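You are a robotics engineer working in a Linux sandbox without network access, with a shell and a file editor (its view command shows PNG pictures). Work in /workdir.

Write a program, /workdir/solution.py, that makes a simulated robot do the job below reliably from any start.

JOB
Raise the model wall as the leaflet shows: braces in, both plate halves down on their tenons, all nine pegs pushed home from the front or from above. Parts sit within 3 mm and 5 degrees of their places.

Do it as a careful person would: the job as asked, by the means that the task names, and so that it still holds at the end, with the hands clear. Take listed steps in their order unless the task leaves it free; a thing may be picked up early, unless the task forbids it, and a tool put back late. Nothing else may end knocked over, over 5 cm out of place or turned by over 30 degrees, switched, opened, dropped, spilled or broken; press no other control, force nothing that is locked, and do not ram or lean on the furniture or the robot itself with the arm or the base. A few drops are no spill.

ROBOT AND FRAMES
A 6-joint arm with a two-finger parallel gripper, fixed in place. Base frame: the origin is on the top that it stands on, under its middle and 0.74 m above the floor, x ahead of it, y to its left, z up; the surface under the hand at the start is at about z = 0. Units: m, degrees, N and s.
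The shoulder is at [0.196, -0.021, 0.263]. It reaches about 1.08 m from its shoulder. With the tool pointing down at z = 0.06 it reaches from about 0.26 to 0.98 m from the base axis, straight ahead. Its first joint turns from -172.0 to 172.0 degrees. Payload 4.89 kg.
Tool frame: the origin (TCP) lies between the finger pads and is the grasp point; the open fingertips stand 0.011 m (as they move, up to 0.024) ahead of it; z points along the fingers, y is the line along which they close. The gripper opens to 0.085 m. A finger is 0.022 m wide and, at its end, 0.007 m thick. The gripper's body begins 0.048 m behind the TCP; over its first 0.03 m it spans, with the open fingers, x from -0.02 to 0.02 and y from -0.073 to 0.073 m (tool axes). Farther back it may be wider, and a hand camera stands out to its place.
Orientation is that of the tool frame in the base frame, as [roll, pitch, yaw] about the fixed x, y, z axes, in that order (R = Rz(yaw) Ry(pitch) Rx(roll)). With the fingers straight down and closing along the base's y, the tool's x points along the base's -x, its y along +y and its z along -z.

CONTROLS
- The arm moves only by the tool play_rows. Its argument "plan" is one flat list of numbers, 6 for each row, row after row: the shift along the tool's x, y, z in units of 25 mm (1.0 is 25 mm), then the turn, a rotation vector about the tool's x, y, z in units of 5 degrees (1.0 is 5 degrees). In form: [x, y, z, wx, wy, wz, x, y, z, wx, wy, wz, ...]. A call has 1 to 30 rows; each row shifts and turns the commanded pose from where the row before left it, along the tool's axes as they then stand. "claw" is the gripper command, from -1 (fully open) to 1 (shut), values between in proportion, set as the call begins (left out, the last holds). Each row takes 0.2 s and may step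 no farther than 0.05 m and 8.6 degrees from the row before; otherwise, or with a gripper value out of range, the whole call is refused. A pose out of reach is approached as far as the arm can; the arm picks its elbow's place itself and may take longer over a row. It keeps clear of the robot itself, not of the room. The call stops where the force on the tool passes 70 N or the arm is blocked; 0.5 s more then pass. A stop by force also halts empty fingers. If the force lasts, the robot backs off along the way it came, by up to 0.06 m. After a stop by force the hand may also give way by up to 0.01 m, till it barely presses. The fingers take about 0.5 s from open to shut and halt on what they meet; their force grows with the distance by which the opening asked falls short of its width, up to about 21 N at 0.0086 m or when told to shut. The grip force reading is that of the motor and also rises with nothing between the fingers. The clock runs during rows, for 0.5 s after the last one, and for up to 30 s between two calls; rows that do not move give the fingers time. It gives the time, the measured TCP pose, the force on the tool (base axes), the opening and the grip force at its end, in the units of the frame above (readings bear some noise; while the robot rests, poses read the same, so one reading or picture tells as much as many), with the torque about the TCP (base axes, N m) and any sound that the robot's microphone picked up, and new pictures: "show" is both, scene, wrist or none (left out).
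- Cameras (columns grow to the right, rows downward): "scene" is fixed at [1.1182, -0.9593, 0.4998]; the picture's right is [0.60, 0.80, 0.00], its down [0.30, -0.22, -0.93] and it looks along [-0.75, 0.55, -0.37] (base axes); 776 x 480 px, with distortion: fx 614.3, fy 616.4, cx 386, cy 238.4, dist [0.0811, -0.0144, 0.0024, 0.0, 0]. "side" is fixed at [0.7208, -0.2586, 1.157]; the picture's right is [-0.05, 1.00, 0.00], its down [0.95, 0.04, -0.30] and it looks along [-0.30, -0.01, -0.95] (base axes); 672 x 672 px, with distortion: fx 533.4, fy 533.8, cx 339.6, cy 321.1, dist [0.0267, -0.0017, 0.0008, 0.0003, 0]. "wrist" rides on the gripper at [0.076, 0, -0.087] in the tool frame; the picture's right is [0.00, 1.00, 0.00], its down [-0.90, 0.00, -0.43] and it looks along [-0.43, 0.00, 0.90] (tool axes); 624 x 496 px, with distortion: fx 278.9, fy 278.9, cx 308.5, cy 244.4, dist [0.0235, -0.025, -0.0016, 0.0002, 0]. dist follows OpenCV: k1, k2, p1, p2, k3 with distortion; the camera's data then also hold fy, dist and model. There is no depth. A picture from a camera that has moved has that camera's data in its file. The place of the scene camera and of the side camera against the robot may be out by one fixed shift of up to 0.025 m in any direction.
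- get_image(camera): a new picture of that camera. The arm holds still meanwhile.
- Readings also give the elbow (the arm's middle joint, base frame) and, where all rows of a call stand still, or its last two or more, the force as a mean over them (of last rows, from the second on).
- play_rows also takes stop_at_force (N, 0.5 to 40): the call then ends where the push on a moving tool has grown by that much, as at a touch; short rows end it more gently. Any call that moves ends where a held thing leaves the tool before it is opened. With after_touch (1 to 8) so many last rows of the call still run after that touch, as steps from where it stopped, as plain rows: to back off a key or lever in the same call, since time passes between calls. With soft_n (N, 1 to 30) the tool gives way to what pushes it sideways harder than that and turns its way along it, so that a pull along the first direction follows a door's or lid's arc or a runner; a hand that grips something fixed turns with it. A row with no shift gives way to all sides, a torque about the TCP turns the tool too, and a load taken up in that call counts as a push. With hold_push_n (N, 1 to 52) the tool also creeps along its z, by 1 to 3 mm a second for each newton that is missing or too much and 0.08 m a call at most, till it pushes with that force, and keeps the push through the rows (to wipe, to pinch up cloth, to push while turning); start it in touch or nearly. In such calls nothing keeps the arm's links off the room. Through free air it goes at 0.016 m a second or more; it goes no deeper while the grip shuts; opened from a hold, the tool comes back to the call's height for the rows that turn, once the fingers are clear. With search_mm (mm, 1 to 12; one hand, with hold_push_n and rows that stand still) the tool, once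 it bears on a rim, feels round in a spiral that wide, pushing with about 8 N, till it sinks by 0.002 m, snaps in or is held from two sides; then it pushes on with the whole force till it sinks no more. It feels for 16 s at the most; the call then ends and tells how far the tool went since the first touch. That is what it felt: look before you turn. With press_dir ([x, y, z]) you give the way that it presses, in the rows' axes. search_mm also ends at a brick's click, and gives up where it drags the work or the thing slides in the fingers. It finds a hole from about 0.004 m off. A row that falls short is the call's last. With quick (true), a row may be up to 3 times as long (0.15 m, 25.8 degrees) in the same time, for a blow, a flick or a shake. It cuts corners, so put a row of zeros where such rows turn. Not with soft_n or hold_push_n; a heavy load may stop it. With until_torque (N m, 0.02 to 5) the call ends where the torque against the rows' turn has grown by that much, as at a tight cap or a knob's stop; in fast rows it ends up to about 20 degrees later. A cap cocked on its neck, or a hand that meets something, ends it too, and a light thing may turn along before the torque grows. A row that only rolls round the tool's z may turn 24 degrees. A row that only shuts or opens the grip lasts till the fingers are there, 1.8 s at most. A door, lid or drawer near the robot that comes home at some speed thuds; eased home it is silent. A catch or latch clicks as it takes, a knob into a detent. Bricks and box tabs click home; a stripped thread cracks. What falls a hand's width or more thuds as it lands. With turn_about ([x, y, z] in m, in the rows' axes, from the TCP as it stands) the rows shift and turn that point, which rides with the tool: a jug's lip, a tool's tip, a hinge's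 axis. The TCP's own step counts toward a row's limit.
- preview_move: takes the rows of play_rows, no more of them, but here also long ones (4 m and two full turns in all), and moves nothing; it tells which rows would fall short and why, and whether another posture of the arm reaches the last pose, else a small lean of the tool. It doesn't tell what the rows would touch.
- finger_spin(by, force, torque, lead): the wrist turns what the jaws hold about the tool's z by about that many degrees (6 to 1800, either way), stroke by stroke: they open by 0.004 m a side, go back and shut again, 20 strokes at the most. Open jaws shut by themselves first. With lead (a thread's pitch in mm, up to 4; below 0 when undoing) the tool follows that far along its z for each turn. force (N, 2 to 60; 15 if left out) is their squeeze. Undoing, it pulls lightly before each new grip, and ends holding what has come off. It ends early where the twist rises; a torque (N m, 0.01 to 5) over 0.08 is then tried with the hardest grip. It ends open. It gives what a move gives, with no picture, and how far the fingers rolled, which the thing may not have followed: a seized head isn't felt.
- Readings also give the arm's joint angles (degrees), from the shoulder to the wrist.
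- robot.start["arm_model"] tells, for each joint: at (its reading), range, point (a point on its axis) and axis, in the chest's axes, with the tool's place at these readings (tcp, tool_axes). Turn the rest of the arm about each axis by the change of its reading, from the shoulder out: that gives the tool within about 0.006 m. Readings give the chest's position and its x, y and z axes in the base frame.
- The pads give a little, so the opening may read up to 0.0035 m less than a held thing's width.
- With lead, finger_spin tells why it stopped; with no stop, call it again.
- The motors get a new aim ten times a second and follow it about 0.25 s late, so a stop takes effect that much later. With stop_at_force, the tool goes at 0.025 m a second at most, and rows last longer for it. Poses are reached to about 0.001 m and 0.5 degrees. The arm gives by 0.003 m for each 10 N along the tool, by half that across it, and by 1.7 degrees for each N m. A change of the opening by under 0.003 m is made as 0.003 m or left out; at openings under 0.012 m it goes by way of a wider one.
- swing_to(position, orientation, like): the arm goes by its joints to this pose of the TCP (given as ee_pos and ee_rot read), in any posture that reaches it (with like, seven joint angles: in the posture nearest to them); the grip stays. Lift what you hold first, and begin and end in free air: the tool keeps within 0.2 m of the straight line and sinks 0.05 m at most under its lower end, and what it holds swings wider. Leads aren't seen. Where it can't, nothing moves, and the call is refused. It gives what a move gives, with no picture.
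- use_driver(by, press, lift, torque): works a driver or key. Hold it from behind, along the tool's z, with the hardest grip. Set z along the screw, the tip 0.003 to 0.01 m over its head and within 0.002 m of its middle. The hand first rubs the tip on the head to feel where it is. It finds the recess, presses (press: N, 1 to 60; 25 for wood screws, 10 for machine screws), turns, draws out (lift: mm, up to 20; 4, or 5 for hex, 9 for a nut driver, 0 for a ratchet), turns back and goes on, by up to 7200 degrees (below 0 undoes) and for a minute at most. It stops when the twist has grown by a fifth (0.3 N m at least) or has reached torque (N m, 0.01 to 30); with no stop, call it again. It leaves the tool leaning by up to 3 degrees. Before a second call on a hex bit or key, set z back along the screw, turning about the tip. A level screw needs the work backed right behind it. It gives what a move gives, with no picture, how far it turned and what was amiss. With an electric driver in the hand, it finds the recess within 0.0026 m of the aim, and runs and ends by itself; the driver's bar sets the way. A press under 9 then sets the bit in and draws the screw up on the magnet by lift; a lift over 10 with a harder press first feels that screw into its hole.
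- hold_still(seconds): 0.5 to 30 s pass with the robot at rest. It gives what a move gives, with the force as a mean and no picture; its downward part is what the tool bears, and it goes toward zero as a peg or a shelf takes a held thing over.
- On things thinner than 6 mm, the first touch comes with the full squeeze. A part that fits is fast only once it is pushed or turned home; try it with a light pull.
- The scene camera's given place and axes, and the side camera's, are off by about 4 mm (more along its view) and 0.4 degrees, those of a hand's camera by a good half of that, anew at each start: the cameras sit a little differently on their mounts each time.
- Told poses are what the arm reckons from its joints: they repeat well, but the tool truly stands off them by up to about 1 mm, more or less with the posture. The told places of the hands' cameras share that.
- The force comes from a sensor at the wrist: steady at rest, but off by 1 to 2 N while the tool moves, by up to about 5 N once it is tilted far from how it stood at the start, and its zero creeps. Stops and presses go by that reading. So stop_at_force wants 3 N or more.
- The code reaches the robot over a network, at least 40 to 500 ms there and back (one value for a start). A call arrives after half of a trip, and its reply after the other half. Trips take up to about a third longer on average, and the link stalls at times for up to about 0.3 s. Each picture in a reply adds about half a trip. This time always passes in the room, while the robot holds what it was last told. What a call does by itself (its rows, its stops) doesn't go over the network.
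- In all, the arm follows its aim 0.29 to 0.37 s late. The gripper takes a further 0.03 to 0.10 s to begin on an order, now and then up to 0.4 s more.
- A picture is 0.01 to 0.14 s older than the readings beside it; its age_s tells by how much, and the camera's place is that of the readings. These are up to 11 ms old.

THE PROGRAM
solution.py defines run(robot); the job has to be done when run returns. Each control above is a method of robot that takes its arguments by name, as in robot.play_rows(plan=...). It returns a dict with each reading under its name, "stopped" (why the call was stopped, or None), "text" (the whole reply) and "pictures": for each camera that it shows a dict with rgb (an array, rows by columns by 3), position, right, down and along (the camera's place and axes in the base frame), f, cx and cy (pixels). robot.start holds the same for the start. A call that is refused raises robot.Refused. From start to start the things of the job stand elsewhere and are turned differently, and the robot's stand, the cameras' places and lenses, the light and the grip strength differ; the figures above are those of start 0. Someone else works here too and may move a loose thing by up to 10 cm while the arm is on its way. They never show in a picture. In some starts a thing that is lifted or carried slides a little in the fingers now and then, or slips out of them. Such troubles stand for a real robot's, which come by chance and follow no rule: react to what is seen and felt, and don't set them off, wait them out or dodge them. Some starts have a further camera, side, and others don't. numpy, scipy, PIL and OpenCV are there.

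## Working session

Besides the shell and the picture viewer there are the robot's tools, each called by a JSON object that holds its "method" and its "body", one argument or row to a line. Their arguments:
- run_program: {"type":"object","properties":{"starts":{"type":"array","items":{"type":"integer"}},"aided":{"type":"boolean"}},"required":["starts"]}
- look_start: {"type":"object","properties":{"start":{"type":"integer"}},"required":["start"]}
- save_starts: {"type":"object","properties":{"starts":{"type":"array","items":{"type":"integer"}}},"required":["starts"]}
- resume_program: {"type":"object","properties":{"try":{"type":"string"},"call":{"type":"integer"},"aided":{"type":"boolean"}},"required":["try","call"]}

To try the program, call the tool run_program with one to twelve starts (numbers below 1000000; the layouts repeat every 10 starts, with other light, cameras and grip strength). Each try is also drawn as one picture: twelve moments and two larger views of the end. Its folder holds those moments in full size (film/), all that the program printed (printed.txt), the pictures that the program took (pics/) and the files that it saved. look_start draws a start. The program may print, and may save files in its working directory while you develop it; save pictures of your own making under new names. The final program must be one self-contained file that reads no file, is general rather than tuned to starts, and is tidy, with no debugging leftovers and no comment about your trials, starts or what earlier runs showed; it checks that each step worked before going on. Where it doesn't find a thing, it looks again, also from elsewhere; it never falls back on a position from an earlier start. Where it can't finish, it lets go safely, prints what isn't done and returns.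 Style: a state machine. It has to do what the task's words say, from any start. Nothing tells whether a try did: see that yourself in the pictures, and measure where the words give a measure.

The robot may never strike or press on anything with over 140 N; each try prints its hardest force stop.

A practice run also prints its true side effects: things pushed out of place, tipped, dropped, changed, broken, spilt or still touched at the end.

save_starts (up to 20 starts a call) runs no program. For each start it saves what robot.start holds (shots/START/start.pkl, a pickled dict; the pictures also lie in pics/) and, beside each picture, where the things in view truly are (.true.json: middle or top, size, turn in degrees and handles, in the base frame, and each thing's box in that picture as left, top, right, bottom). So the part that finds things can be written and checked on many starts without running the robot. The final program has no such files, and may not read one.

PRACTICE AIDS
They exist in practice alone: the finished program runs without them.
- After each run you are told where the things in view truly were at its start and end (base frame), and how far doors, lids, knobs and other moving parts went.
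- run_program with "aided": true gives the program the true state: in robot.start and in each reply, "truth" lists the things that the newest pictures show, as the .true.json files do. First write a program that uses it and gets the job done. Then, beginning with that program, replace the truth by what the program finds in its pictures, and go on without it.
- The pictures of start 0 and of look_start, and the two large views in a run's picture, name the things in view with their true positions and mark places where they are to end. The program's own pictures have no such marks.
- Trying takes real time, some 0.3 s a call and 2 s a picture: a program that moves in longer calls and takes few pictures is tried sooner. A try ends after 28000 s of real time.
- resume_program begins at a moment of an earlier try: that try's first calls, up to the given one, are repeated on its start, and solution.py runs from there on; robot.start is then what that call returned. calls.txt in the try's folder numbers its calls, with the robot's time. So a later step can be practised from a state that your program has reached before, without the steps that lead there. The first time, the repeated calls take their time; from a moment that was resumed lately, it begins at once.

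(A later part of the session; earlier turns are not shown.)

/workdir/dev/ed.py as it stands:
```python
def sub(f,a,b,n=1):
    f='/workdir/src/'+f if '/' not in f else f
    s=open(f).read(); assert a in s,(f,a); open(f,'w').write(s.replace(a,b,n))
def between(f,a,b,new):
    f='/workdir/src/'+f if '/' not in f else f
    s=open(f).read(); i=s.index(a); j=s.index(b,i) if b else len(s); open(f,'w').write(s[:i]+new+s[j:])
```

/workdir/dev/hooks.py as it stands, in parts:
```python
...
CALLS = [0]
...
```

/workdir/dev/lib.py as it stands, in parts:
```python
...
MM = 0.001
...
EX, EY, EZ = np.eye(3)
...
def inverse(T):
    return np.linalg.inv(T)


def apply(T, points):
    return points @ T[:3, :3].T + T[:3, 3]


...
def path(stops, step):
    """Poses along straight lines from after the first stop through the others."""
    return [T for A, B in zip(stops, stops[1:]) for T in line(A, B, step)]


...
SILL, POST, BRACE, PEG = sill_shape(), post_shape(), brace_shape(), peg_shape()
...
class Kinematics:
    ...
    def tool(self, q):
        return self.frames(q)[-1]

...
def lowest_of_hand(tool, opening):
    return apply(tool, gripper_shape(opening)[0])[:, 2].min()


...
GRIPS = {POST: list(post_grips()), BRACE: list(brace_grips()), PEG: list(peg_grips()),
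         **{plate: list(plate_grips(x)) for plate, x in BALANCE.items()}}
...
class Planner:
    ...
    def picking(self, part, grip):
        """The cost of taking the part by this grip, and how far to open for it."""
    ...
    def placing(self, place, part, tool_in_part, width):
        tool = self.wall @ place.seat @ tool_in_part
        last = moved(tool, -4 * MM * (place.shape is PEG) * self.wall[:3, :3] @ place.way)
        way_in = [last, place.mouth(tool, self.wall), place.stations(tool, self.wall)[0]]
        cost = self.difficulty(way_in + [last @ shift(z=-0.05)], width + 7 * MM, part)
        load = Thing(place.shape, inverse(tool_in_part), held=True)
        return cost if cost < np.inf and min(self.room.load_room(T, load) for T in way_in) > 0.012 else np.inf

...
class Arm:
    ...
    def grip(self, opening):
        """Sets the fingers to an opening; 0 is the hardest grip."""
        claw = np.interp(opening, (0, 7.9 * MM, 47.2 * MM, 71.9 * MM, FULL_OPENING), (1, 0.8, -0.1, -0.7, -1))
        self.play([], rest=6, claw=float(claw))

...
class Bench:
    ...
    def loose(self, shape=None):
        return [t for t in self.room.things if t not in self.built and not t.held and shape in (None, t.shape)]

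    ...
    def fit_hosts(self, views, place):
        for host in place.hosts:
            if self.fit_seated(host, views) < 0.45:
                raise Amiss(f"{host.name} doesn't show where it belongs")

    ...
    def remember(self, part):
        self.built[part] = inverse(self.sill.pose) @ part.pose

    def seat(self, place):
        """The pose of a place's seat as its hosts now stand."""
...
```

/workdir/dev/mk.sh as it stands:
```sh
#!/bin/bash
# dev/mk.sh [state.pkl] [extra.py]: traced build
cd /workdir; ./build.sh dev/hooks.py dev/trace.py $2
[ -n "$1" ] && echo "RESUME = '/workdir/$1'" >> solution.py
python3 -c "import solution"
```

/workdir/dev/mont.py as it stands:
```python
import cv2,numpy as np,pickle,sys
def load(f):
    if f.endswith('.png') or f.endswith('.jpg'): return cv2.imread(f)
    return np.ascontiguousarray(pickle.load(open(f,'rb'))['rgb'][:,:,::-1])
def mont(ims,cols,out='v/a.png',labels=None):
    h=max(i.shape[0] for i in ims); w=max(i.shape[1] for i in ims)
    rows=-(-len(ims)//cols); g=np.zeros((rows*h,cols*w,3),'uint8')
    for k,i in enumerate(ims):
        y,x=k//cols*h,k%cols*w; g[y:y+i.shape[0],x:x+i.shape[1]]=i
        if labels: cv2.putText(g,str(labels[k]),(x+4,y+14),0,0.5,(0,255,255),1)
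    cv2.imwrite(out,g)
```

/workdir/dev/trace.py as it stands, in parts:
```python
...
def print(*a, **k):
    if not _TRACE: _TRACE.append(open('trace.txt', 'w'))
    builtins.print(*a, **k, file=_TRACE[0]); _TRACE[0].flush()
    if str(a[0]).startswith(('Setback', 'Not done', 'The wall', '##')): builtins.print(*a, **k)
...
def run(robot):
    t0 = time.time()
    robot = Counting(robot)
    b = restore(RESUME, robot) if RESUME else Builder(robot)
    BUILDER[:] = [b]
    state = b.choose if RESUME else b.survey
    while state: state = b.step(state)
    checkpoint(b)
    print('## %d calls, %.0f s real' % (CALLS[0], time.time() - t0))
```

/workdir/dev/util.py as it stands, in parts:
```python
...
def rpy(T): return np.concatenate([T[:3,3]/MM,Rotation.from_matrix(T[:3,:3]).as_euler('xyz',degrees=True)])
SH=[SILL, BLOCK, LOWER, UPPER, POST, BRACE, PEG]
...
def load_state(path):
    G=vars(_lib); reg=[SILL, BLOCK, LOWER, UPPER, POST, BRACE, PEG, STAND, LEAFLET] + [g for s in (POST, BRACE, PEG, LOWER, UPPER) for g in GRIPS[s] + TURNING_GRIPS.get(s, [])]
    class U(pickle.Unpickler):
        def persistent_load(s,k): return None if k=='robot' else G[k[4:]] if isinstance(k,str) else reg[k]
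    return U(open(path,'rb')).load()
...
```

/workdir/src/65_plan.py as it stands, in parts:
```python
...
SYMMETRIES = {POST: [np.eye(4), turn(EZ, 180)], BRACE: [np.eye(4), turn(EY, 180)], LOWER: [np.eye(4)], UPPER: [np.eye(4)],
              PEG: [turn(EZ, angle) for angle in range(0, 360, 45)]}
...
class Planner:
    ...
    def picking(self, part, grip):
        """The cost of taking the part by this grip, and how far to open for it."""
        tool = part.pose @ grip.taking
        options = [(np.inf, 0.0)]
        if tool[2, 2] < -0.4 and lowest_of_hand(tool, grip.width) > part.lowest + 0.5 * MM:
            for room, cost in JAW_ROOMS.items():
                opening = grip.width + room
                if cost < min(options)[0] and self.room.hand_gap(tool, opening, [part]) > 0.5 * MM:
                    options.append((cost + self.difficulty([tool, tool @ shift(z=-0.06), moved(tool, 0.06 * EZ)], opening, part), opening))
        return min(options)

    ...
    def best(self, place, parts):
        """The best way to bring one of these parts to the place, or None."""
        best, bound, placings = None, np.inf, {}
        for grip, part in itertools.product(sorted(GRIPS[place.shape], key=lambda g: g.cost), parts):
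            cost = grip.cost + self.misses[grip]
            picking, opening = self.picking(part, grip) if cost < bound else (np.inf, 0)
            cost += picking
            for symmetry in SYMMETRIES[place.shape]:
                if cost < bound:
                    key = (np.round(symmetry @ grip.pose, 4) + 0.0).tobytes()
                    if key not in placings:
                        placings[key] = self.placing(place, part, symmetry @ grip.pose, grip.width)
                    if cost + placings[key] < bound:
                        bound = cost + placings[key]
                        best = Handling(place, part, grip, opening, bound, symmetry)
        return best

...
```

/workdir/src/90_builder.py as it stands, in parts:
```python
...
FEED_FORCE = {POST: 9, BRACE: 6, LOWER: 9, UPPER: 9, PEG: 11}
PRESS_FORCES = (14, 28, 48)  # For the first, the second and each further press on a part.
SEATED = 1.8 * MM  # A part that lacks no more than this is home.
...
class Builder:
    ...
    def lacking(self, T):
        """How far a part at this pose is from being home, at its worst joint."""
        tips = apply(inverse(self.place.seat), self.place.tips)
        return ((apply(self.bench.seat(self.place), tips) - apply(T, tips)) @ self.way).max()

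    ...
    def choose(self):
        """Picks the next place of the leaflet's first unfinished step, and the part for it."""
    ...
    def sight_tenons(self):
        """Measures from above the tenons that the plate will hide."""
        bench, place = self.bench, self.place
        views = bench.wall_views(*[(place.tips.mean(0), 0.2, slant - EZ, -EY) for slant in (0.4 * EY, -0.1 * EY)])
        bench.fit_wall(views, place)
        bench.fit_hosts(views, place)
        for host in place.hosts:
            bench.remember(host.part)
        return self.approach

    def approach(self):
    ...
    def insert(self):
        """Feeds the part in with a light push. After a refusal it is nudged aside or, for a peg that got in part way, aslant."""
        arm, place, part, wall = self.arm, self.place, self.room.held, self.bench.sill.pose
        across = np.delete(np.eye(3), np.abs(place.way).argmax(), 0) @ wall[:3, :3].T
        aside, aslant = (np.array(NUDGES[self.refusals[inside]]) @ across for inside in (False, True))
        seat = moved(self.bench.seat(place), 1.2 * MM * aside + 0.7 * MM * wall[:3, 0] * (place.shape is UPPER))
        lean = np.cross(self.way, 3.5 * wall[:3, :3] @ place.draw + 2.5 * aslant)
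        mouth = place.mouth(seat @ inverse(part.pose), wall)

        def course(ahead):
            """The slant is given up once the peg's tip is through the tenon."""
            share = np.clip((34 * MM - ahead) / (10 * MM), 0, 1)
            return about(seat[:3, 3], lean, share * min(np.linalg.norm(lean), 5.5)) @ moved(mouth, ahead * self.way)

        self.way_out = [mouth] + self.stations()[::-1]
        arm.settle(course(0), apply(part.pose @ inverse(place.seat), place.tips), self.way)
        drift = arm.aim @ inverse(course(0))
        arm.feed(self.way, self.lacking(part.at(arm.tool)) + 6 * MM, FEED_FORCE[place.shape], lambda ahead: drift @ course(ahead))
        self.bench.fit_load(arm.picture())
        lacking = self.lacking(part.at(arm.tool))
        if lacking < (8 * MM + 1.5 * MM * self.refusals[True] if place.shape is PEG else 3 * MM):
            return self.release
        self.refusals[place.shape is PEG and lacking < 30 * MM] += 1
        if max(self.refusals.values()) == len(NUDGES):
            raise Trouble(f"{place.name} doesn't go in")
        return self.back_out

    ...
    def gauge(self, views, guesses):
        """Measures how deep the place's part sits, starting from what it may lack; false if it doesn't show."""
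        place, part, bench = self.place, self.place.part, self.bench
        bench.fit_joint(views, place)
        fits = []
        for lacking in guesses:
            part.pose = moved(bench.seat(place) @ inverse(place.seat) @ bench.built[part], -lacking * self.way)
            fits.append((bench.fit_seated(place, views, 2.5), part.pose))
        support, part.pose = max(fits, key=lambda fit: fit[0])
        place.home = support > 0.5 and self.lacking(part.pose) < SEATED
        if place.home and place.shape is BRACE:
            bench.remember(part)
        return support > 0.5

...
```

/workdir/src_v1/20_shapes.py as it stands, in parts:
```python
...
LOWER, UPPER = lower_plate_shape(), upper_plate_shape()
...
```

View /workdir/v/a.png

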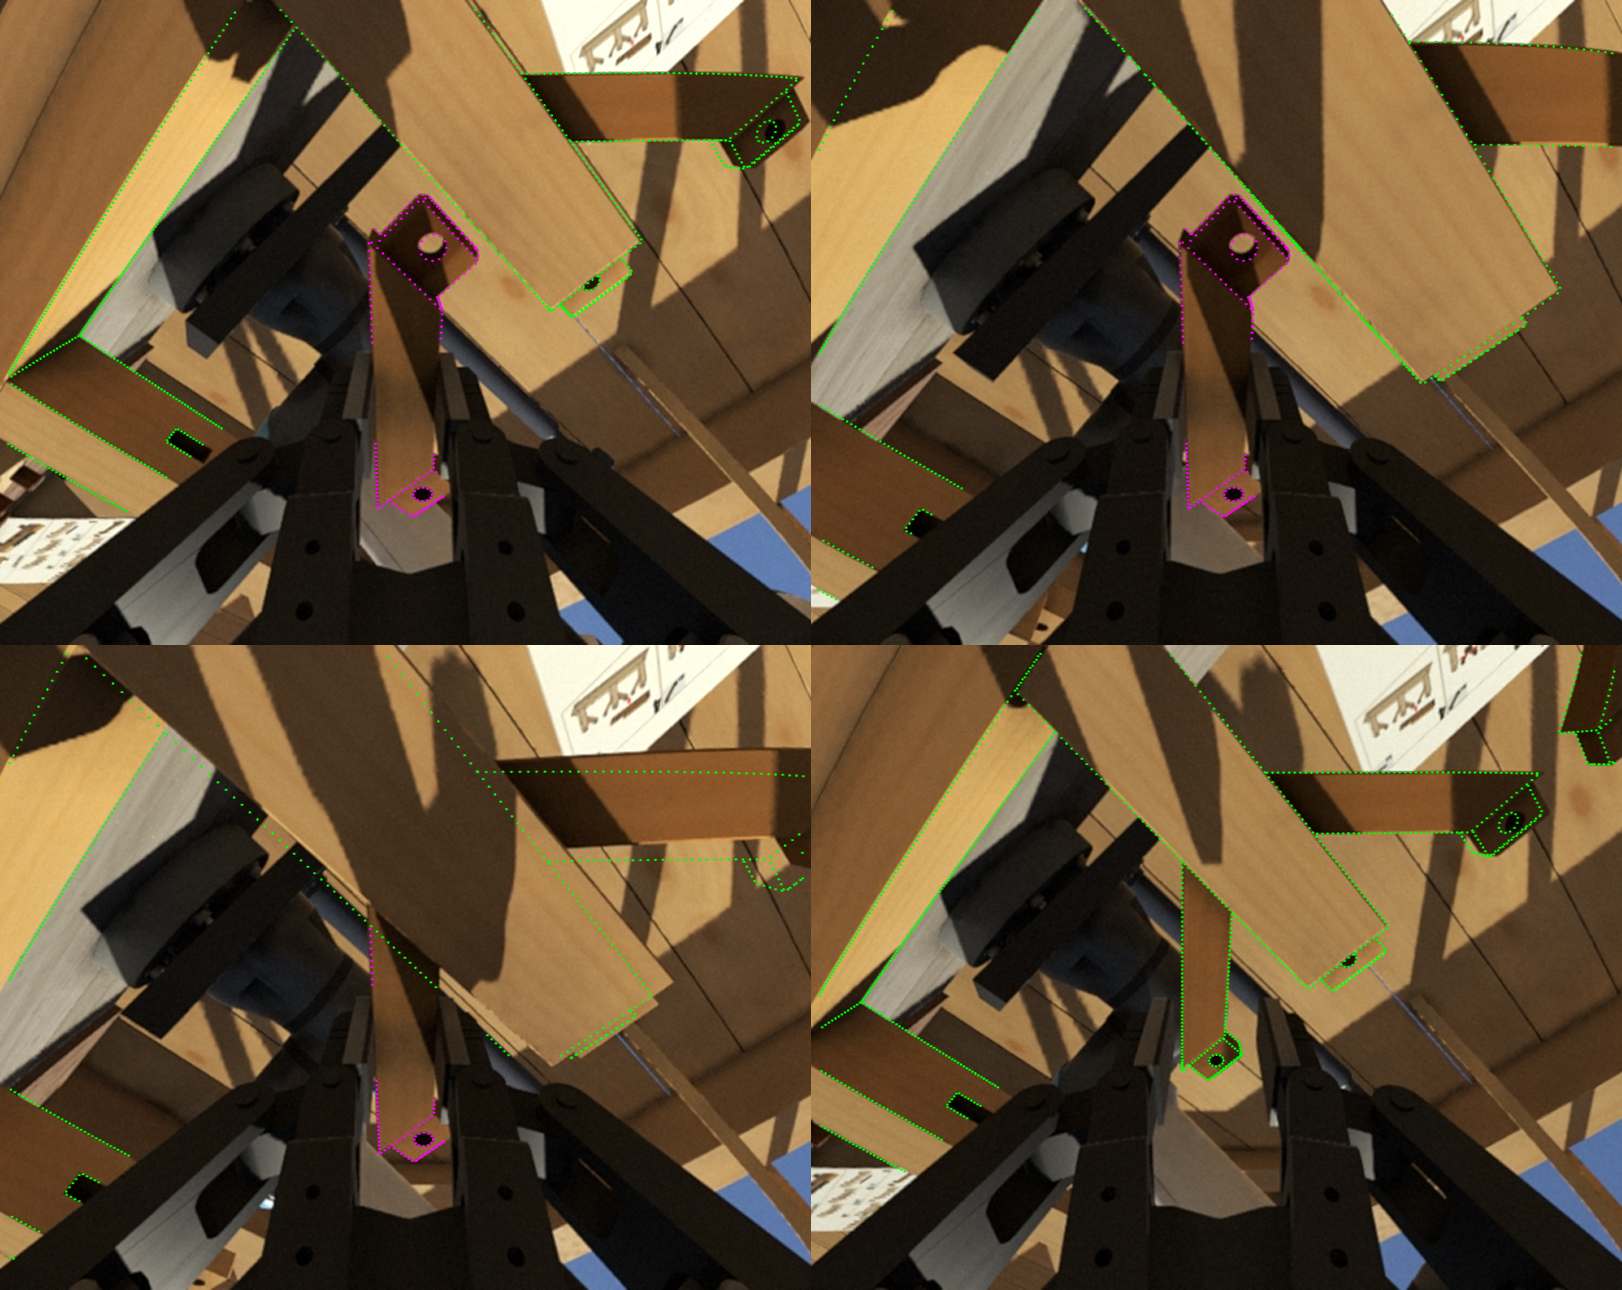

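```bash
cd /workdir && export OMP_NUM_THREADS=1 OPENBLAS_NUM_THREADS=1 && python3 - <<'E'
import sys; sys.path.insert(0,'dev')
from ed import *
sub('65_plan.py','''        if tool[2, 2] < -0.4 and lowest_of_hand(tool, grip.width) > part.lowest + 0.5 * MM:''',
'''        if part.lowest > 0.08 or tool[2, 2] < -0.4 and lowest_of_hand(tool, grip.width) > part.lowest + 0.5 * MM:''')
sub('90_builder.py','''PRESS_FORCES =''','''BIAS = {BRACE: 0.6 * EZ, UPPER: 0.7 * EX}  # A post's mortise rises as the post gives way; the laps must miss each other (mm).
PRESS_FORCES =''')
sub('90_builder.py','''1.2 * MM * aside + 0.7 * MM * wall[:3, 0] * (place.shape is UPPER))''','''(1.2 * aside + wall[:3, :3] @ BIAS.get(place.shape, np.zeros(3))) * MM)''')
sub('90_builder.py','''        for host in place.hosts:
            bench.remember(host.part)
        return self.approach
''','''        for host, tip in zip(place.hosts, place.tips):
            bench.remember(host.part)
            if host.shape is BRACE and host.failures < 3:
                brace, post = (apply(bench.built[p.part] @ inverse(p.seat), tip) - tip for p in (host, host.hosts[0]))
                host.home = -brace @ host.way < 3.5 * MM and abs(brace[1] - post[1]) < 2.2 * MM
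        return self.approach if all(host.home for host in place.hosts) else self.choose
''')
sub('90_builder.py','''        """Measures from above the tenons that the plate will hide."""''','''        """Measures from above the tenons that the plate will hide. A brace whose tenon would miss has to be set again."""''')
sub('90_builder.py','''        bench.fit_hosts(views, place)
        for host, tip''','''        bench.fit_hosts(views, place)
        for host in place.hosts:
            bench.remember(host.part)
        for host, tip''')
sub('90_builder.py','''            bench.remember(host.part)
            if host.shape is BRACE and host.failures < 3:''','''            if host.shape is BRACE and host.failures < 3:''')
sub('90_builder.py','''        place.home = support > 0.5 and self.lacking(part.pose) < SEATED
        if place.home and place.shape is BRACE:''','''        place.home = support > 0.5 and self.lacking(part.pose) < SEATED + 0.5 * MM * place.failures * (place.shape is BRACE)
        if place.home and place.shape is BRACE:''')
E
./build.sh; python3 - <<'E'
import sys; sys.path.insert(0,'dev')
from util import *
b=load_state('runs/028_start34/state0223.pkl')
for p in b.places: p.failures=0
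print([(p.name,p.home,bool(p.part)) for p in b.places[:8]])
b.choose(); print(b.place.name,b.job.cost,rpy(b.job.grip.pose).round(),b.job.opening)
E
grep -n "built\[" src/*.py
```

```text
[('the left post', np.True_, True), ('the middle post', np.True_, True), ('the right post', np.True_, True), ('brace 1', np.True_, True), ('brace 2', np.True_, True), ('brace 3', np.False_, True), ('brace 4', False, False), ('the lower plate half', False, False)]
brace 3 0.6035230654566778 [  6.   0. -18.   0.   0.   0.] 0.035
src/80_bench.py:263:        self.built[part] = inverse(self.sill.pose) @ part.pose
src/90_builder.py:105:                brace, post = (apply(bench.built[p.part] @ inverse(p.seat), tip) - tip for p in (host, host.hosts[0]))
src/90_builder.py:142:        del self.bench.built[part]
src/90_builder.py:222:        place.part, self.bench.built[part] = part, place.seat
src/90_builder.py:225:            self.bench.built[part] = pose(place.seat[:3, 3], spun)
src/90_builder.py:241:            part.pose = moved(bench.seat(place) @ inverse(place.seat) @ bench.built[part], -lacking * self.way)
```

```bash
cd /workdir && python3 - <<'E'
import sys; sys.path.insert(0,'dev')
from ed import *
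sub('65_plan.py','''            for symmetry in SYMMETRIES[place.shape]:''','''            for symmetry in SYMMETRIES[place.shape][:1 if part is place.part else None]:''')
sub('/workdir/dev/trace.py','''    print('## %d calls, %.0f s real' % (CALLS[0], time.time() - t0))''','''    print('## %d calls, %.0f s real, %.0f s cpu, %.0f s robot' % (CALLS[0], time.time() - t0, time.process_time(), b.arm.reply['t']))''')
E
dev/mk.sh
```

```text
(no output)
```

{"method": "run_program", "body": {
  "starts": [41,42,43,45,48]
}}

```text
start 41: the program ran to its end; ended at 1323 s after 724 calls; force stops 0; side effects: none; picture: runs/030_start41/film.png
truly, at the start (base frame, m): model post middle [0.527, -0.424, 0.02], turned 91.0 degrees; model post middle [0.439, -0.399, 0.02], turned 83.0 degrees; model post middle [0.544, -0.187, 0.02], turned 86.0 degrees; knee brace middle [0.422, -0.207, 0.009], turned 101.0 degrees; knee brace middle [0.433, -0.062, 0.009], turned 116.0 degrees; knee brace middle [0.539, 0.041, 0.009], turned 80.0 degrees; knee brace middle [0.428, 0.138, 0.009], turned 97.0 degrees; lower plate half middle [0.323, -0.602, 0.024], turned 171.0 degrees; upper plate half middle [0.394, -0.71, 0.024], turned 178.0 degrees; headed peg middle [0.31, 0.12, 0.037], turned 65.0 degrees; headed peg middle [0.274, 0.137, 0.037], turned 65.0 degrees; headed peg middle [0.237, 0.154, 0.037], turned 65.0 degrees; headed peg middle [0.327, 0.156, 0.037], turned 65.0 degrees; headed peg middle [0.29, 0.173, 0.037], turned 65.0 degrees; headed peg middle [0.254, 0.19, 0.037], turned 65.0 degrees; headed peg middle [0.344, 0.192, 0.037], turned 65.0 degrees
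truly, at the end (base frame, m): model post middle [0.32, -0.475, 0.114], turned -90.0 degrees; model post middle [0.32, -0.26, 0.114], turned 90.0 degrees; model post middle [0.32, -0.025, 0.114], turned 90.0 degrees; knee brace middle [0.32, -0.307, 0.161], turned -90.0 degrees; knee brace middle [0.319, -0.073, 0.161], turned 89.0 degrees; knee brace middle [0.32, -0.428, 0.161], turned -90.0 degrees; knee brace middle [0.319, -0.212, 0.161], turned -90.0 degrees; lower plate half middle [0.319, -0.358, 0.212], turned 90.0 degrees; upper plate half middle [0.318, -0.151, 0.212], turned 90.0 degrees; headed peg middle [0.333, -0.024, 0.198], turned -91.0 degrees; headed peg middle [0.274, 0.137, 0.037], turned 65.0 degrees; headed peg middle [0.327, -0.179, 0.198], turned -90.0 degrees; headed peg middle [0.329, -0.394, 0.198], turned -90.0 degrees; headed peg middle [0.329, -0.34, 0.198], turned -90.0 degrees; headed peg middle [0.331, -0.26, 0.198], turned -94.0 degrees; headed peg middle [0.318, -0.294, 0.224], turned -150.0 degrees
Setback in carry: the part slipped out of the fingers
##   [brace 3] call 192, 6 s and 122 mm into the state, tool [ 100 -109  162]
Setback in carry: the part slipped out of the fingers
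##   [peg 7] call 588, 7 s and 238 mm into the state, tool [ 207 -148  184]
Setback in lift: the part slipped out of the fingers
##   [peg 7] call 657, 2 s and 38 mm into the state, tool [399  43 118]
Setback in choose: no part for peg 8 can be taken
##   [peg 8] call 722, 0 s and 0 mm into the state, tool [  81 -100  199]
Setback in choose: no part for peg 8 can be taken
##   [peg 8] call 722, 0 s and 0 mm into the state, tool [  81 -100  199]
Setback in choose: no part for peg 8 can be taken
##   [peg 8] call 722, 0 s and 0 mm into the state, tool [  81 -100  199]
Setback in choose: no part for peg 8 can be taken
##   [peg 8] call 722, 0 s and 0 mm into the state, tool [  81 -100  199]
Setback in choose: no part for peg 8 can be taken
##   [peg 8] call 722, 0 s and 0 mm into the state, tool [  81 -100  199]
Setback in choose: no part for peg 8 can be taken
##   [peg 8] call 722, 0 s and 0 mm into the state, tool [  81 -100  199]
Setback in choose: no part for peg 8 can be taken
##   [peg 8] call 722, 0 s and 0 mm into the state, tool [  81 -100  199]
Setback in choose: no part for peg 8 can be taken
##   [peg 8] call 722, 0 s and 0 mm into the state, tool [  81 -100  199]
Not done: peg 8
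## 724 calls, 1919 s real, 147 s cpu, 1323 s robot

start 42: the program ran to its end; ended at 560 s after 243 calls; force stops 0; side effects: none; picture: runs/030_start42/film.png
truly, at the start (base frame, m): model post middle [0.539, -0.421, 0.02], turned 100.0 degrees; model post middle [0.441, -0.407, 0.02], turned 86.0 degrees; model post middle [0.544, -0.183, 0.02], turned 80.0 degrees; knee brace middle [0.451, -0.196, 0.009], turned 82.0 degrees; knee brace middle [0.405, -0.041, 0.009], turned 91.0 degrees; knee brace middle [0.532, 0.025, 0.009], turned 93.0 degrees; knee brace middle [0.416, 0.18, 0.009], turned 85.0 degrees; lower plate half middle [0.327, -0.591, 0.024], turned 11.0 degrees; upper plate half middle [0.296, -0.744, 0.024], turned -156.0 degrees; headed peg middle [0.354, 0.107, 0.037], turned 88.0 degrees; headed peg middle [0.314, 0.108, 0.037], turned 88.0 degrees; headed peg middle [0.274, 0.11, 0.037], turned 88.0 degrees; headed peg middle [0.355, 0.147, 0.037], turned 88.0 degrees; headed peg middle [0.315, 0.148, 0.037], turned 88.0 degrees; headed peg middle [0.275, 0.15, 0.037], turned 88.0 degrees; headed peg middle [0.356, 0.187, 0.037], turned 88.0 degrees
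truly, at the end (base frame, m): model post middle [0.32, -0.025, 0.114], turned 90.0 degrees; model post middle [0.32, -0.26, 0.114], turned 90.0 degrees; model post middle [0.32, -0.475, 0.114], turned -90.0 degrees; knee brace middle [0.32, -0.308, 0.161], turned -90.0 degrees; knee brace middle [0.321, -0.212, 0.161], turned -90.0 degrees; knee brace middle [0.32, -0.427, 0.161], turned -91.0 degrees; knee brace middle [0.321, -0.073, 0.161], turned -90.0 degrees; lower plate half middle [0.346, -0.662, 0.022], turned 15.0 degrees; upper plate half middle [0.296, -0.744, 0.024], turned -156.0 degrees; headed peg middle [0.354, 0.107, 0.037], turned 88.0 degrees; headed peg middle [0.314, 0.108, 0.037], turned 88.0 degrees; headed peg middle [0.274, 0.11, 0.037], turned 88.0 degrees; headed peg middle [0.355, 0.147, 0.037], turned 88.0 degrees; headed peg middle [0.315, 0.148, 0.037], turned 88.0 degrees; headed peg middle [0.275, 0.15, 0.037], turned 88.0 degrees; headed peg middle [0.356, 0.187, 0.037], turned 88.0 degrees
Setback in carry: the part slipped out of the fingers
##   [the lower plate half] call 235, 3 s and 79 mm into the state, tool [-319    1  177]
Setback in choose: no part for the lower plate half can be taken
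##   [the lower plate half] call 241, 0 s and 0 mm into the state, tool [-448  -17  257]
Setback in choose: no part for the lower plate half can be taken
##   [the lower plate half] call 241, 0 s and 0 mm into the state, tool [-448  -17  257]
Setback in choose: no part for the lower plate half can be taken
##   [the lower plate half] call 241, 0 s and 0 mm into the state, tool [-448  -17  257]
Setback in choose: no part for the lower plate half can be taken
##   [the lower plate half] call 241, 0 s and 0 mm into the state, tool [-448  -17  257]
Setback in choose: no part for the lower plate half can be taken
##   [the lower plate half] call 241, 0 s and 0 mm into the state, tool [-448  -17  257]
Setback in choose: no part for the lower plate half can be taken
##   [the lower plate half] call 241, 0 s and 0 mm into the state, tool [-448  -17  257]
Setback in choose: no part for the lower plate half can be taken
##   [the lower plate half] call 241, 0 s and 0 mm into the state, tool [-448  -17  257]
Setback in choose: no part for the lower plate half can be taken
##   [the lower plate half] call 241, 0 s and 0 mm into the state, tool [-448  -17  257]
Not done: the lower plate half, the upper plate half, peg 1, peg 2, peg 3, peg 4, peg 5, peg 6, peg 7, peg 8, peg 9
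## 243 calls, 543 s real, 56 s cpu, 559 s robot

start 43: the program ran to its end; ended at 1420 s after 743 calls; force stops 0; side effects: none; picture: runs/030_start43/film.png
truly, at the start (base frame, m): model post middle [0.517, -0.415, 0.02], turned 89.0 degrees; model post middle [0.423, -0.407, 0.02], turned 92.0 degrees; model post middle [0.552, -0.202, 0.02], turned 94.0 degrees; knee brace middle [0.421, -0.21, 0.009], turned 93.0 degrees; knee brace middle [0.415, -0.018, 0.009], turned 100.0 degrees; knee brace middle [0.507, 0.023, 0.009], turned 104.0 degrees; knee brace middle [0.39, 0.146, 0.009], turned 65.0 degrees; lower plate half middle [0.409, -0.583, 0.024], turned -176.0 degrees; upper plate half middle [0.431, -0.697, 0.024], turned -15.0 degrees; headed peg middle [0.307, 0.118, 0.037], turned 93.0 degrees; headed peg middle [0.267, 0.116, 0.037], turned 93.0 degrees; headed peg middle [0.227, 0.115, 0.037], turned 93.0 degrees; headed peg middle [0.305, 0.158, 0.037], turned 93.0 degrees; headed peg middle [0.265, 0.156, 0.037], turned 93.0 degrees; headed peg middle [0.225, 0.155, 0.037], turned 93.0 degrees; headed peg middle [0.303, 0.198, 0.037], turned 93.0 degrees
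truly, at the end (base frame, m): model post middle [0.32, -0.26, 0.114], turned 90.0 degrees; model post middle [0.32, -0.025, 0.114], turned 89.0 degrees; model post middle [0.32, -0.475, 0.114], turned -90.0 degrees; knee brace middle [0.32, -0.308, 0.161], turned -90.0 degrees; knee brace middle [0.32, -0.072, 0.161], turned -90.0 degrees; knee brace middle [0.319, -0.428, 0.161], turned -90.0 degrees; knee brace middle [0.319, -0.213, 0.161], turned -90.0 degrees; lower plate half middle [0.319, -0.359, 0.212], turned 90.0 degrees; upper plate half middle [0.32, -0.152, 0.212], turned 90.0 degrees; headed peg middle [0.329, -0.395, 0.198], turned -90.0 degrees; headed peg middle [0.33, -0.18, 0.198], turned -90.0 degrees; headed peg middle [0.33, -0.025, 0.198], turned 137.0 degrees; headed peg middle [0.32, -0.226, 0.223], turned 44.0 degrees; headed peg middle [0.328, -0.341, 0.198], turned 92.0 degrees; headed peg middle [0.33, -0.106, 0.198], turned -90.0 degrees; headed peg middle [0.32, -0.294, 0.223], turned -179.0 degrees
The wall is raised and pegged.
## 743 calls, 2094 s real, 97 s cpu, 1420 s robot

start 45: the program ran to its end; ended at 1530 s after 845 calls; force stops 0; side effects: none; picture: runs/030_start45/film.png
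truly, at the start (base frame, m): model post middle [0.609, 0.162, 0.02], turned 134.0 degrees; model post middle [0.546, 0.054, 0.02], turned 121.0 degrees; model post middle [0.456, 0.326, 0.02], turned 132.0 degrees; knee brace middle [0.437, 0.221, 0.009], turned -54.0 degrees; knee brace middle [0.323, 0.322, 0.009], turned 127.0 degrees; knee brace middle [0.313, 0.477, 0.009], turned 145.0 degrees; knee brace middle [0.143, 0.457, 0.009], turned 150.0 degrees; lower plate half middle [0.606, -0.138, 0.024], turned -134.0 degrees; upper plate half middle [0.699, -0.221, 0.024], turned 52.0 degrees; headed peg middle [0.083, 0.339, 0.037], turned 146.0 degrees; headed peg middle [0.06, 0.306, 0.037], turned 146.0 degrees; headed peg middle [0.038, 0.272, 0.037], turned 146.0 degrees; headed peg middle [0.05, 0.361, 0.037], turned 146.0 degrees; headed peg middle [0.027, 0.328, 0.037], turned 146.0 degrees; headed peg middle [0.005, 0.295, 0.037], turned 146.0 degrees; headed peg middle [0.016, 0.384, 0.037], turned 146.0 degrees
truly, at the end (base frame, m): model post middle [0.339, 0.113, 0.114], turned 135.0 degrees; model post middle [0.491, -0.039, 0.114], turned -45.0 degrees; model post middle [0.173, 0.279, 0.114], turned -45.0 degrees; knee brace middle [0.306, 0.146, 0.161], turned -45.0 degrees; knee brace middle [0.207, 0.246, 0.161], turned -45.0 degrees; knee brace middle [0.373, 0.08, 0.161], turned -45.0 degrees; knee brace middle [0.458, -0.006, 0.161], turned -45.0 degrees; lower plate half middle [0.409, 0.043, 0.212], turned 135.0 degrees; upper plate half middle [0.263, 0.19, 0.212], turned 135.0 degrees; headed peg middle [0.441, 0.024, 0.198], turned -45.0 degrees; headed peg middle [0.289, 0.176, 0.198], turned -45.0 degrees; headed peg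 middle [0.18, 0.286, 0.198], turned -45.0 degrees; headed peg middle [0.316, 0.137, 0.223], turned -45.0 degrees; headed peg middle [0.403, 0.062, 0.198], turned -45.0 degrees; headed peg middle [0.237, 0.229, 0.198], turned -38.0 degrees; headed peg middle [0.363, 0.089, 0.223], turned -104.0 degrees
Setback in lift: the part slipped out of the fingers
##   [the middle post] call 59, 3 s and 60 mm into the state, tool [  77 -233   89]
The wall is raised and pegged.
## 845 calls, 2441 s real, 123 s cpu, 1530 s robot

start 48: the program ran to its end; ended at 1729 s after 796 calls; force stops 0; side effects: none; picture: runs/030_start48/film.png
truly, at the start (base frame, m): model post middle [0.66, 0.082, 0.02], turned 123.0 degrees; model post middle [0.598, 0.007, 0.02], turned 129.0 degrees; model post middle [0.505, 0.237, 0.02], turned 150.0 degrees; knee brace middle [0.436, 0.148, 0.009], turned 129.0 degrees; knee brace middle [0.318, 0.259, 0.009], turned 131.0 degrees; knee brace middle [0.351, 0.377, 0.009], turned 151.0 degrees; knee brace middle [0.188, 0.444, 0.009], turned 132.0 degrees; lower plate half middle [0.712, -0.098, 0.024], turned -132.0 degrees; upper plate half middle [0.777, -0.229, 0.024], turned -150.0 degrees; headed peg middle [0.166, 0.34, 0.037], turned 127.0 degrees; headed peg middle [0.134, 0.317, 0.037], turned 127.0 degrees; headed peg middle [0.102, 0.293, 0.037], turned 127.0 degrees; headed peg middle [0.142, 0.372, 0.037], turned 127.0 degrees; headed peg middle [0.11, 0.349, 0.037], turned 127.0 degrees; headed peg middle [0.078, 0.325, 0.037], turned 127.0 degrees; headed peg middle [0.118, 0.405, 0.037], turned 127.0 degrees
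truly, at the end (base frame, m): model post middle [0.244, 0.208, 0.114], turned 135.0 degrees; model post middle [0.41, 0.042, 0.114], turned -45.0 degrees; model post middle [0.562, -0.11, 0.114], turned -45.0 degrees; knee brace middle [0.443, 0.009, 0.161], turned -45.0 degrees; knee brace middle [0.277, 0.175, 0.161], turned -45.0 degrees; knee brace middle [0.529, -0.077, 0.161], turned -45.0 degrees; knee brace middle [0.377, 0.075, 0.161], turned -45.0 degrees; lower plate half middle [0.48, -0.028, 0.212], turned 135.0 degrees; upper plate half middle [0.333, 0.118, 0.212], turned 135.0 degrees; headed peg middle [0.474, -0.008, 0.198], turned -16.0 degrees; headed peg middle [0.308, 0.158, 0.198], turned 1.0 degrees; headed peg middle [0.25, 0.214, 0.198], turned -44.0 degrees; headed peg middle [0.569, -0.103, 0.198], turned -45.0 degrees; headed peg middle [0.416, 0.048, 0.198], turned 135.0 degrees; headed peg middle [0.36, 0.105, 0.198], turned 127.0 degrees; headed peg middle [0.434, 0.018, 0.223], turned 76.0 degrees
Setback in check: peg 3 doesn't show where it belongs
##   [peg 3] call 424, 0 s and 0 mm into the state, tool [-214  -93  200]
The wall is raised and pegged.
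## 796 calls, 2580 s real, 105 s cpu, 1729 s robot
```

```bash
cd /workdir && grep -n -A75 "^carry \[peg 7\] call 58" runs/030_start41/trace.txt | cut -c1-230 | grep -v "fit peg v\[.*,.*,"
```

```text
470:carry [peg 7] call 586 t 1062
471-   ! 588 t: 1068.9 | ee_pos: [0.4692, -0.0539, 0.1834] | ee_rot: [145.4, -61.7, -144.8] | ft_force: [1.1, 0.1, 1.2] | moment: [0.0, -0.19, -0.05] | grip_width: 0.0 | gripper_force: 32.8 | joint angles: [-18.0, 38.0, 0.0, 87.6,
472-Setback in carry: the part slipped out of the fingers
473-##   [peg 7] call 588, 7 s and 238 mm into the state, tool [ 207 -148  184]
474-recover [peg 7] call 588 t 1069
475-search [peg 7] call 588 t 1069
476-    fit peg v[121] [0. 0. 0. 0. 0. 0.] s0.00 n0 
477-    fit peg v[121] [0. 0. 0. 0. 0. 0.] s0.00 n0 
478-    fit peg v[121] [-0.9  1.3  1.1 -0.1 -0.1  0. ] s0.32 n131 
479-    fit peg v[121] [-1.   1.2  1.3 -0.3 -0.1  0. ] s0.22 n179 
480-    fit peg v[121] [-0.8  1.7  0.9 -0.2  0.   0.1] s0.25 n180 
481-    fit peg v[121] [-0.1  0.7  0.3 -0.2  0.1  0.1] s0.24 n180 
482-    fit peg v[121] [-1.   1.5  1.4 -0.3 -0.2 -0. ] s0.29 n168 
483-    find peg v[121] ['[265 -56  21 -43  84 -46] s0.63', '[277 -34  21  13  88 -74] s0.50', '[358  22  58  82  41 -33] s0.47'] others [44.9 44.9 41.8 41.8] 3s
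484-    find peg v[122, 123] [] others [23.9 23.9 23.9 23.9] 3s
485-    find peg v[124, 125] [] others [38.6 38.6 38.6 38.6] 3s
486-    find peg v[126, 127] [] others [31.1 31.1 31.1 31.1] 3s
487-    fit block v[128] [ 0.2  0.2 -0.8 -0.1 -0.  -0. ] s0.92 n520 
495-    find peg v[128, 129, 130, 131] ['[ 206 -261    6    0   85   93] s0.91', '[-458  177   17  180    0  -68] s0.51'] others [67.2 62.7 61.6 61.3] 6s
496-    find peg v[132, 133] ['[ 207 -260    6   -1   85   92] s0.91'] others [53.  50.4 46.8 46.6] 3s
497-choose [peg 7] call 614 t 1125
498-    job peg 9 [ 207 -260    6   -1   85   92] cost 6.6  1s
499-approach [peg 9] call 614 t 1125
500-    fit peg v[134] [ 0.2 -0.4  1.7  0.   0.1  0.2] s0.89 n240 
501-grasp [peg 9] call 617 t 1138
502-    width 12.9
503-lift [peg 9] call 619 t 1144
504-    fit peg held v[135] [ 0.6  0.4  0.1 -0.  -0.3  0.1] s0.85 n176 
505-carry [peg 9] call 621 t 1147
506-    fit peg held v[136] [ 0.  -0.  -0.1 -0.1  0.4 -0. ] s0.85 n176 
507-    fit wall v[136] [ 1.2  0.6  0.8 -0.1  0.2 -0. ] s0.86 n457 
508-    fit upper v[136] [-0.  -0.   0.1 -0.1  0.  -0. ] s0.94 n115 [ 0.   0.1  0.2 -0.1  0.   0. ]
509-present [peg 9] call 623 t 1153
510-    fit peg held v[137] [-0.  -0.   0.1 -0.1 -0.4 -0. ] s0.82 n176 
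511-    fit wall v[136, 137] [ 1.2  0.7 -0.  -0.1  0.1 -0. ] s0.85 n942 
512-    fit upper v[136, 137] [-0.   0.1 -0.   0.1  0.1 -0. ] s0.80 n283 [0.  0.2 0.3 0.1 0.1 0. ]
513-insert [peg 9] call 624 t 1156
514-    feed 53.1 | 7.2:-1,-1,2 12.2:0,-1,4 22.4:0,0,2 27.2:0,0,1 34.7:-1,0,3 36.8:0,-1,5 39.6:-1,-2,4 43.5:1,-5,7 45.0:1,-6,6 46.5:0,-10,6 51.4:-1,-12,7
515-    fit peg held v[138] [-1.  -0.1 -0.   0.  -0.5 -0.1] s0.62 n28 
516-    fit peg held v[138] [-1.2 -0.1  0.5  0.  -3.1 -0.1] s0.76 n26 
517-    lacking -2.2
518-release [peg 9] call 648 t 1182
519-check [peg 9] call 651 t 1188
520-    fit wall v[139] [ 0.4  0.9  1.1 -0.2  0.1 -0.2] s0.90 n570 
521-    fit upper v[139] [ 0.   0.1 -0.   0.2  0.1 -0.1] s0.91 n332 [ 0.   0.2  0.3  0.2  0.1 -0.1]
522-    fit peg v[139] [ 0.1  0.6 -0.  -0.1  0.  -0. ] s0.86 n24 [ 0.2  0.6 -0.1 -0.1  0.   0. ]
523-    lacking -0.6
524-choose [peg 9] call 651 t 1188
525-    job peg 7 [ 398   47   51    0    0 -115] cost 1.4  0s
526-approach [peg 7] call 651 t 1188
527-    fit block v[140] [-0.3 -0.5  0.6  0.1  0.1  0.1] s0.87 n470 
528-    fit peg v[140] [-0.1 -0.1 -0.1  0.1 -0.  -0.1] s0.89 n53 
529-grasp [peg 7] call 654 t 1198
530-    width 12.9
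531-lift [peg 7] call 656 t 1203
532-   ! 657 t: 1205.2 | ee_pos: [0.2784, 0.1385, 0.1172] | ee_rot: [179.8, 11.9, 19.6] | ft_force: [-0.3, -0.9, 0.0] | moment: [0.14, -0.03, -0.06] | grip_width: 0.0 | gripper_force: 33.2 | joint angles: [4.7, -8.3, 0.0, 150.5, 1
533-Setback in lift: the part slipped out of the fingers
534-##   [peg 7] call 657, 2 s and 38 mm into the state, tool [399  43 118]
535-recover [peg 7] call 657 t 1205
536-search [peg 7] call 657 t 1205
537-    fit block v[141] [-0.3  0.  -0.8  0.  -0.1  0.1] s0.96 n335 
538-    fit peg v[141] [ 0.2 -0.1 -0.   0.   0.  -0. ] s0.11 n80 
539-    fit peg v[141] [-1.6  1.5  0.5  0.  -0.1 -0. ] s0.21 n143 
540-    fit peg v[141] [ 0.7 -0.1  0.   0.   0.2 -0. ] s0.62 n80 
541-    fit peg v[141] [-0.5  0.3  0.  -0.1 -0.1 -0. ] s0.15 n95 
542-    fit peg v[141] [-0.1  0.   0.   0.  -0.  -0. ] s0.09 n95 
543-    fit peg v[141] [-0.9  0.2 -0.1 -0.  -0.2 -0. ] s0.31 n80 
544-    fit peg v[141] [-0.9 -0.3 -0.2  0.1 -0.3  0. ] s0.29 n80 
545-    fit peg v[141] [ 0.7  0.2  0.1 -0.   0.1 -0. ] s0.08 n140 
```

```bash
cd /workdir && grep -n -A14 "^carry \[the lower" runs/030_start42/trace.txt | cut -c1-230; grep -n -B3 -A12 "Setback" runs/030_start48/trace.txt | cut -c1-200 | head -50
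```

```text
212:carry [the lower plate half] call 233 t 528
213-   ! 235 t: 531.5 | ee_pos: [0.3193, -0.5797, 0.1759] | ee_rot: [179.9, 0.2, 18.4] | ft_force: [0.8, 0.1, -0.6] | moment: [0.0, 0.1, 0.0] | grip_width: 0.0 | gripper_force: 34.1 | joint angles: [-78.0, 27.6, 0.0, 96.9, 124.6, 
214-Setback in carry: the part slipped out of the fingers
215-##   [the lower plate half] call 235, 3 s and 79 mm into the state, tool [-319    1  177]
216-recover [the lower plate half] call 235 t 532
217-search [the lower plate half] call 235 t 532
218-    fit upper v[56] [-1.1  0.5 -0.8  0.1  0.1 -0. ] s0.75 n397 
219-    find lower v[56] ['[-352 -115   22   90    0  -75] s0.99'] others [62.5 46.3 40.6 37.8] 5s
220-    find lower v[57, 58] ['[-352 -114   22   90    0  -75] s0.92'] others [58.1 43.4 43.3 41.1] 5s
221-choose [the lower plate half] call 241 t 546
222-Setback in choose: no part for the lower plate half can be taken
223-##   [the lower plate half] call 241, 0 s and 0 mm into the state, tool [-448  -17  257]
224-recover [the lower plate half] call 241 t 546
225-search [the lower plate half] call 241 t 546
226-choose [the lower plate half] call 241 t 546
345-    fit wall v[89] [-0.  -0.5  0.1  0.1 -0.1  0. ] s0.81 n912 
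346-    fit lower v[89] [ 0.8  0.7  0.3 -0.   0.  -0.3] s0.90 n225 [ 0.8  0.2  0.2  0.   0.  -0.3]
347-    fit peg v[89] [-0.2 -1.9 -0.1  0.7  0.2  0.6] s0.43 n160 [ 1.1 -0.7 -0.4  0.7  0.2  0.6]
348:Setback in check: peg 3 doesn't show where it belongs
349-##   [peg 3] call 424, 0 s and 0 mm into the state, tool [-214  -93  200]
350-    lacking -5.4
351-recover [peg 3] call 424 t 965
352-inspect [peg 3] call 424 t 965
353-    fit wall v[90] [ 0.8 -0.3  0.8  0.   0.2  0.1] s0.83 n852 
354-    fit lower v[90] [ 0.2  0.2 -0.3  0.2 -0.1 -0.1] s0.84 n431 [ 0.2 -0.1 -0.2  0.2 -0.1 -0.1]
355-    fit peg v[90] [-0.3 -2.3  0.1 -1.7  0.1  0.5] s0.74 n144 [ 0.2 -1.8  1.  -1.7  0.1  0.5]
356-    fit peg v[90] [-0.3  5.5  0.1 -2.2  0.8  0.2] s0.72 n147 [ 0.2 -2.   1.7 -2.2  0.8  0.2]
357-    fit peg v[90] [ 0.3  2.2 -0.   0.5 -0.8  0.1] s0.46 n150 [  0.6 -13.4  -1.    0.5  -0.8   0.1]
358-    fit peg v[90] [-0.1 -9.2 -0.1  1.2  0.1  1.1] s0.32 n188 [  1.4 -32.7  -1.8   1.2   0.1   1.1]
359-    fit peg v[90] [-0.1 -1.3 -0.   0.7  0.1  0.9] s0.32 n188 [  1.3 -32.9  -1.4   0.7   0.1   0.9]
360-    fit wall v[91] [ 0.4 -0.1 -0.4 -0.   0.1  0. ] s0.84 n1875 
```

```bash
cd /workdir && sed -n '545,$p' runs/030_start41/trace.txt | cut -c1-200 | grep -v "fit peg v\[.*s0\.[0-3]" | head -60; ls runs/030_start41/state*.pkl | tail -4
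```

```text
    find peg v[141] ['[419 108   6   0  85 156] s0.89', '[457 -48   7  83  45  61] s0.86', '[517  47   6   0  85  68] s0.81'] others [80.6 80.4 71.3 48.1] 2s
    find peg v[142, 143] [] others [49.5 48.6 47.2 47.2] 3s
    find peg v[144, 145] ['[483 -10   5   0  85  64] s0.67'] others [37.4 36.  36.  36. ] 2s
choose [peg 7] call 667 t 1226
    job peg 7 [ 414   84   51    0    0 -115] cost 2.0  1s
approach [peg 7] call 667 t 1226
    fit block v[146] [ 0.5 -0.1  0.8 -0.2  0.1 -0.1] s0.90 n428 
    fit peg v[146] [-0.1 -0.1 -0.   0.1 -0.1  0.1] s0.76 n94 
grasp [peg 7] call 670 t 1236
    width 12.9
lift [peg 7] call 672 t 1242
    fit peg held v[147] [ 0.9  0.3 -1.4 -0.1 -0.8  0.1] s0.92 n166 
carry [peg 7] call 674 t 1245
    fit peg held v[148] [ 0.4 -0.1 -0.5 -0.1  0.   0.2] s0.87 n164 
    fit wall v[148] [ 0.6  0.6  0.4 -0.1  0.   0.2] s0.76 n1867 
    fit upper v[148] [ 0.2  0.7 -0.1  0.2 -0.1 -0.3] s1.00 n416 [ 0.2  1.4 -0.3  0.2 -0.1 -0.3]
present [peg 7] call 677 t 1253
    fit peg held v[149] [-0.1  0.   0.1  0.1  0.1  0.1] s0.89 n164 
    fit wall v[148, 149] [ 0.9  1.5 -0.  -0.4  0.1  0.1] s0.77 n3743 
    fit upper v[148, 149] [ 0.2  0.2  0.4  0.6 -0.2 -0.3] s0.98 n862 [ 0.2  1.  -0.1  0.6 -0.2 -0.3]
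insert [peg 7] call 678 t 1256
    feed 53.5 | 12.8:-1,-3,2 15.3:-1,-1,2 17.7:-1,-1,-1 29.8:0,-1,2 32.8:0,-1,-1 34.9:0,-2,2 37.0:0,-2,1 41.7:-1,-4,4 43.4:-2,-6,7 45.2:0,-9,7 46.1:0,-12,9
    fit peg held v[150] [ 0.1  0.1 -0.1  0.1 -0.4  0.1] s0.82 n74 
    lacking 1.0
release [peg 7] call 702 t 1282
check [peg 7] call 705 t 1288
    fit wall v[151] [ 0.4  0.4  0.9 -0.1  0.1  0. ] s0.78 n1620 
    fit upper v[151] [ 1.1  1.1 -0.3  0.3 -0.1 -0.2] s0.97 n407 [ 1.1  1.6 -0.5  0.3 -0.1 -0.2]
    fit peg v[151] [-0.3 -5.2 -0.2  0.6 -2.5 -0.5] s0.92 n174 [ 0.5 -5.4 -1.   0.6 -2.5 -0.5]
    lacking 6.7
choose [peg 7] call 705 t 1288
press [peg 7] call 705 t 1288
    feed 36.7 | 18.9:0,-2,0 23.3:0,-5,1 24.3:2,-9,2 25.0:1,-13,3 25.9:0,-18,1
    lacking 6.7
check [peg 7] call 722 t 1310
    fit wall v[153] [ 0.4  1.4  0.4 -0.5  0.1 -0. ] s0.79 n1229 
    fit upper v[153] [ 0.3  0.7  0.1  0.2 -0.   0.7] s0.96 n336 [ 0.4 -1.2  0.1  0.2  0.   0.7]
    fit peg v[153] [ 0.1 -1.  -0.1  0.9 -3.2 -0.3] s0.67 n180 [-0.1 -1.2 -0.6  0.9 -3.2 -0.3]
    lacking 1.0
choose [peg 7] call 722 t 1310
Setback in choose: no part for peg 8 can be taken
##   [peg 8] call 722, 0 s and 0 mm into the state, tool [  81 -100  199]
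recover [peg 8] call 722 t 1310
search [peg 8] call 722 t 1310
choose [peg 8] call 722 t 1310
Setback in choose: no part for peg 8 can be taken
##   [peg 8] call 722, 0 s and 0 mm into the state, tool [  81 -100  199]
recover [peg 8] call 722 t 1310
search [peg 8] call 722 t 1310
choose [peg 8] call 722 t 1310
Setback in choose: no part for peg 8 can be taken
##   [peg 8] call 722, 0 s and 0 mm into the state, tool [  81 -100  199]
recover [peg 8] call 722 t 1310
search [peg 8] call 722 t 1310
choose [peg 8] call 722 t 1310
Setback in choose: no part for peg 8 can be taken
##   [peg 8] call 722, 0 s and 0 mm into the state, tool [  81 -100  199]
recover [peg 8] call 722 t 1310
search [peg 8] call 722 t 1310
choose [peg 8] call 722 t 1310
runs/030_start41/state0667.pkl
runs/030_start41/state0705.pkl
runs/030_start41/state0722.pkl
runs/030_start41/state0724.pkl
```

```bash
cd /workdir && export OMP_NUM_THREADS=1 OPENBLAS_NUM_THREADS=1 && python3 - <<'E'
import sys; sys.path.insert(0,'dev')
from util import *
b=load_state('runs/030_start41/state0722.pkl'); W=b.bench.wall
N=['sill','block','lower','upper','post','brace','peg']
for t in b.bench.loose(): print(N[SH.index(t.shape)], rpy(inverse(W)@t.pose).round(), t in b.bench.stocked)
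peg=b.bench.loose(PEG)[0]; pl=b.planner
ok=[(g,pl.picking(peg,g)) for g in GRIPS[PEG]]
print(sum(c[0]<np.inf for g,c in ok))
place=[p for p in b.places if p.name=='peg 8'][0]
for g in GRIPS[PEG][:6]:
    for s in SYMMETRIES[PEG]:
        tool=W@place.seat@s@g.pose
        print(round(pl.placing(place,peg,s@g.pose,g.width),1),end=' ')
    print(g.cost, b.misses[g], pl.picking(peg,g))
E
```

```text
block [ 433.   30.    1.   -0.    0. -115.] False
peg [483. -10.   5.   0.  85.  64.] False
0
0.0 0.0 0.0 0.0 0.0 0.0 inf 0.0 0 0 (inf, 0.0)
0.0 0.0 0.0 0.0 0.0 0.0 inf 0.0 0.3 0 (inf, 0.0)
0.2 0.0 0.0 0.0 0.1 0.1 2.1 0.1 1 0 (inf, 0.0)
0.1 0.1 0.0 0.2 0.0 0.2 inf 0.4 2 0 (inf, 0.0)
0.0 0.0 0.0 0.0 0.0 0.0 inf 0.0 2 0 (inf, 0.0)
0.1 0.1 0.2 inf 0.2 0.0 2.2 0.0 4 0 (inf, 0.0)
```

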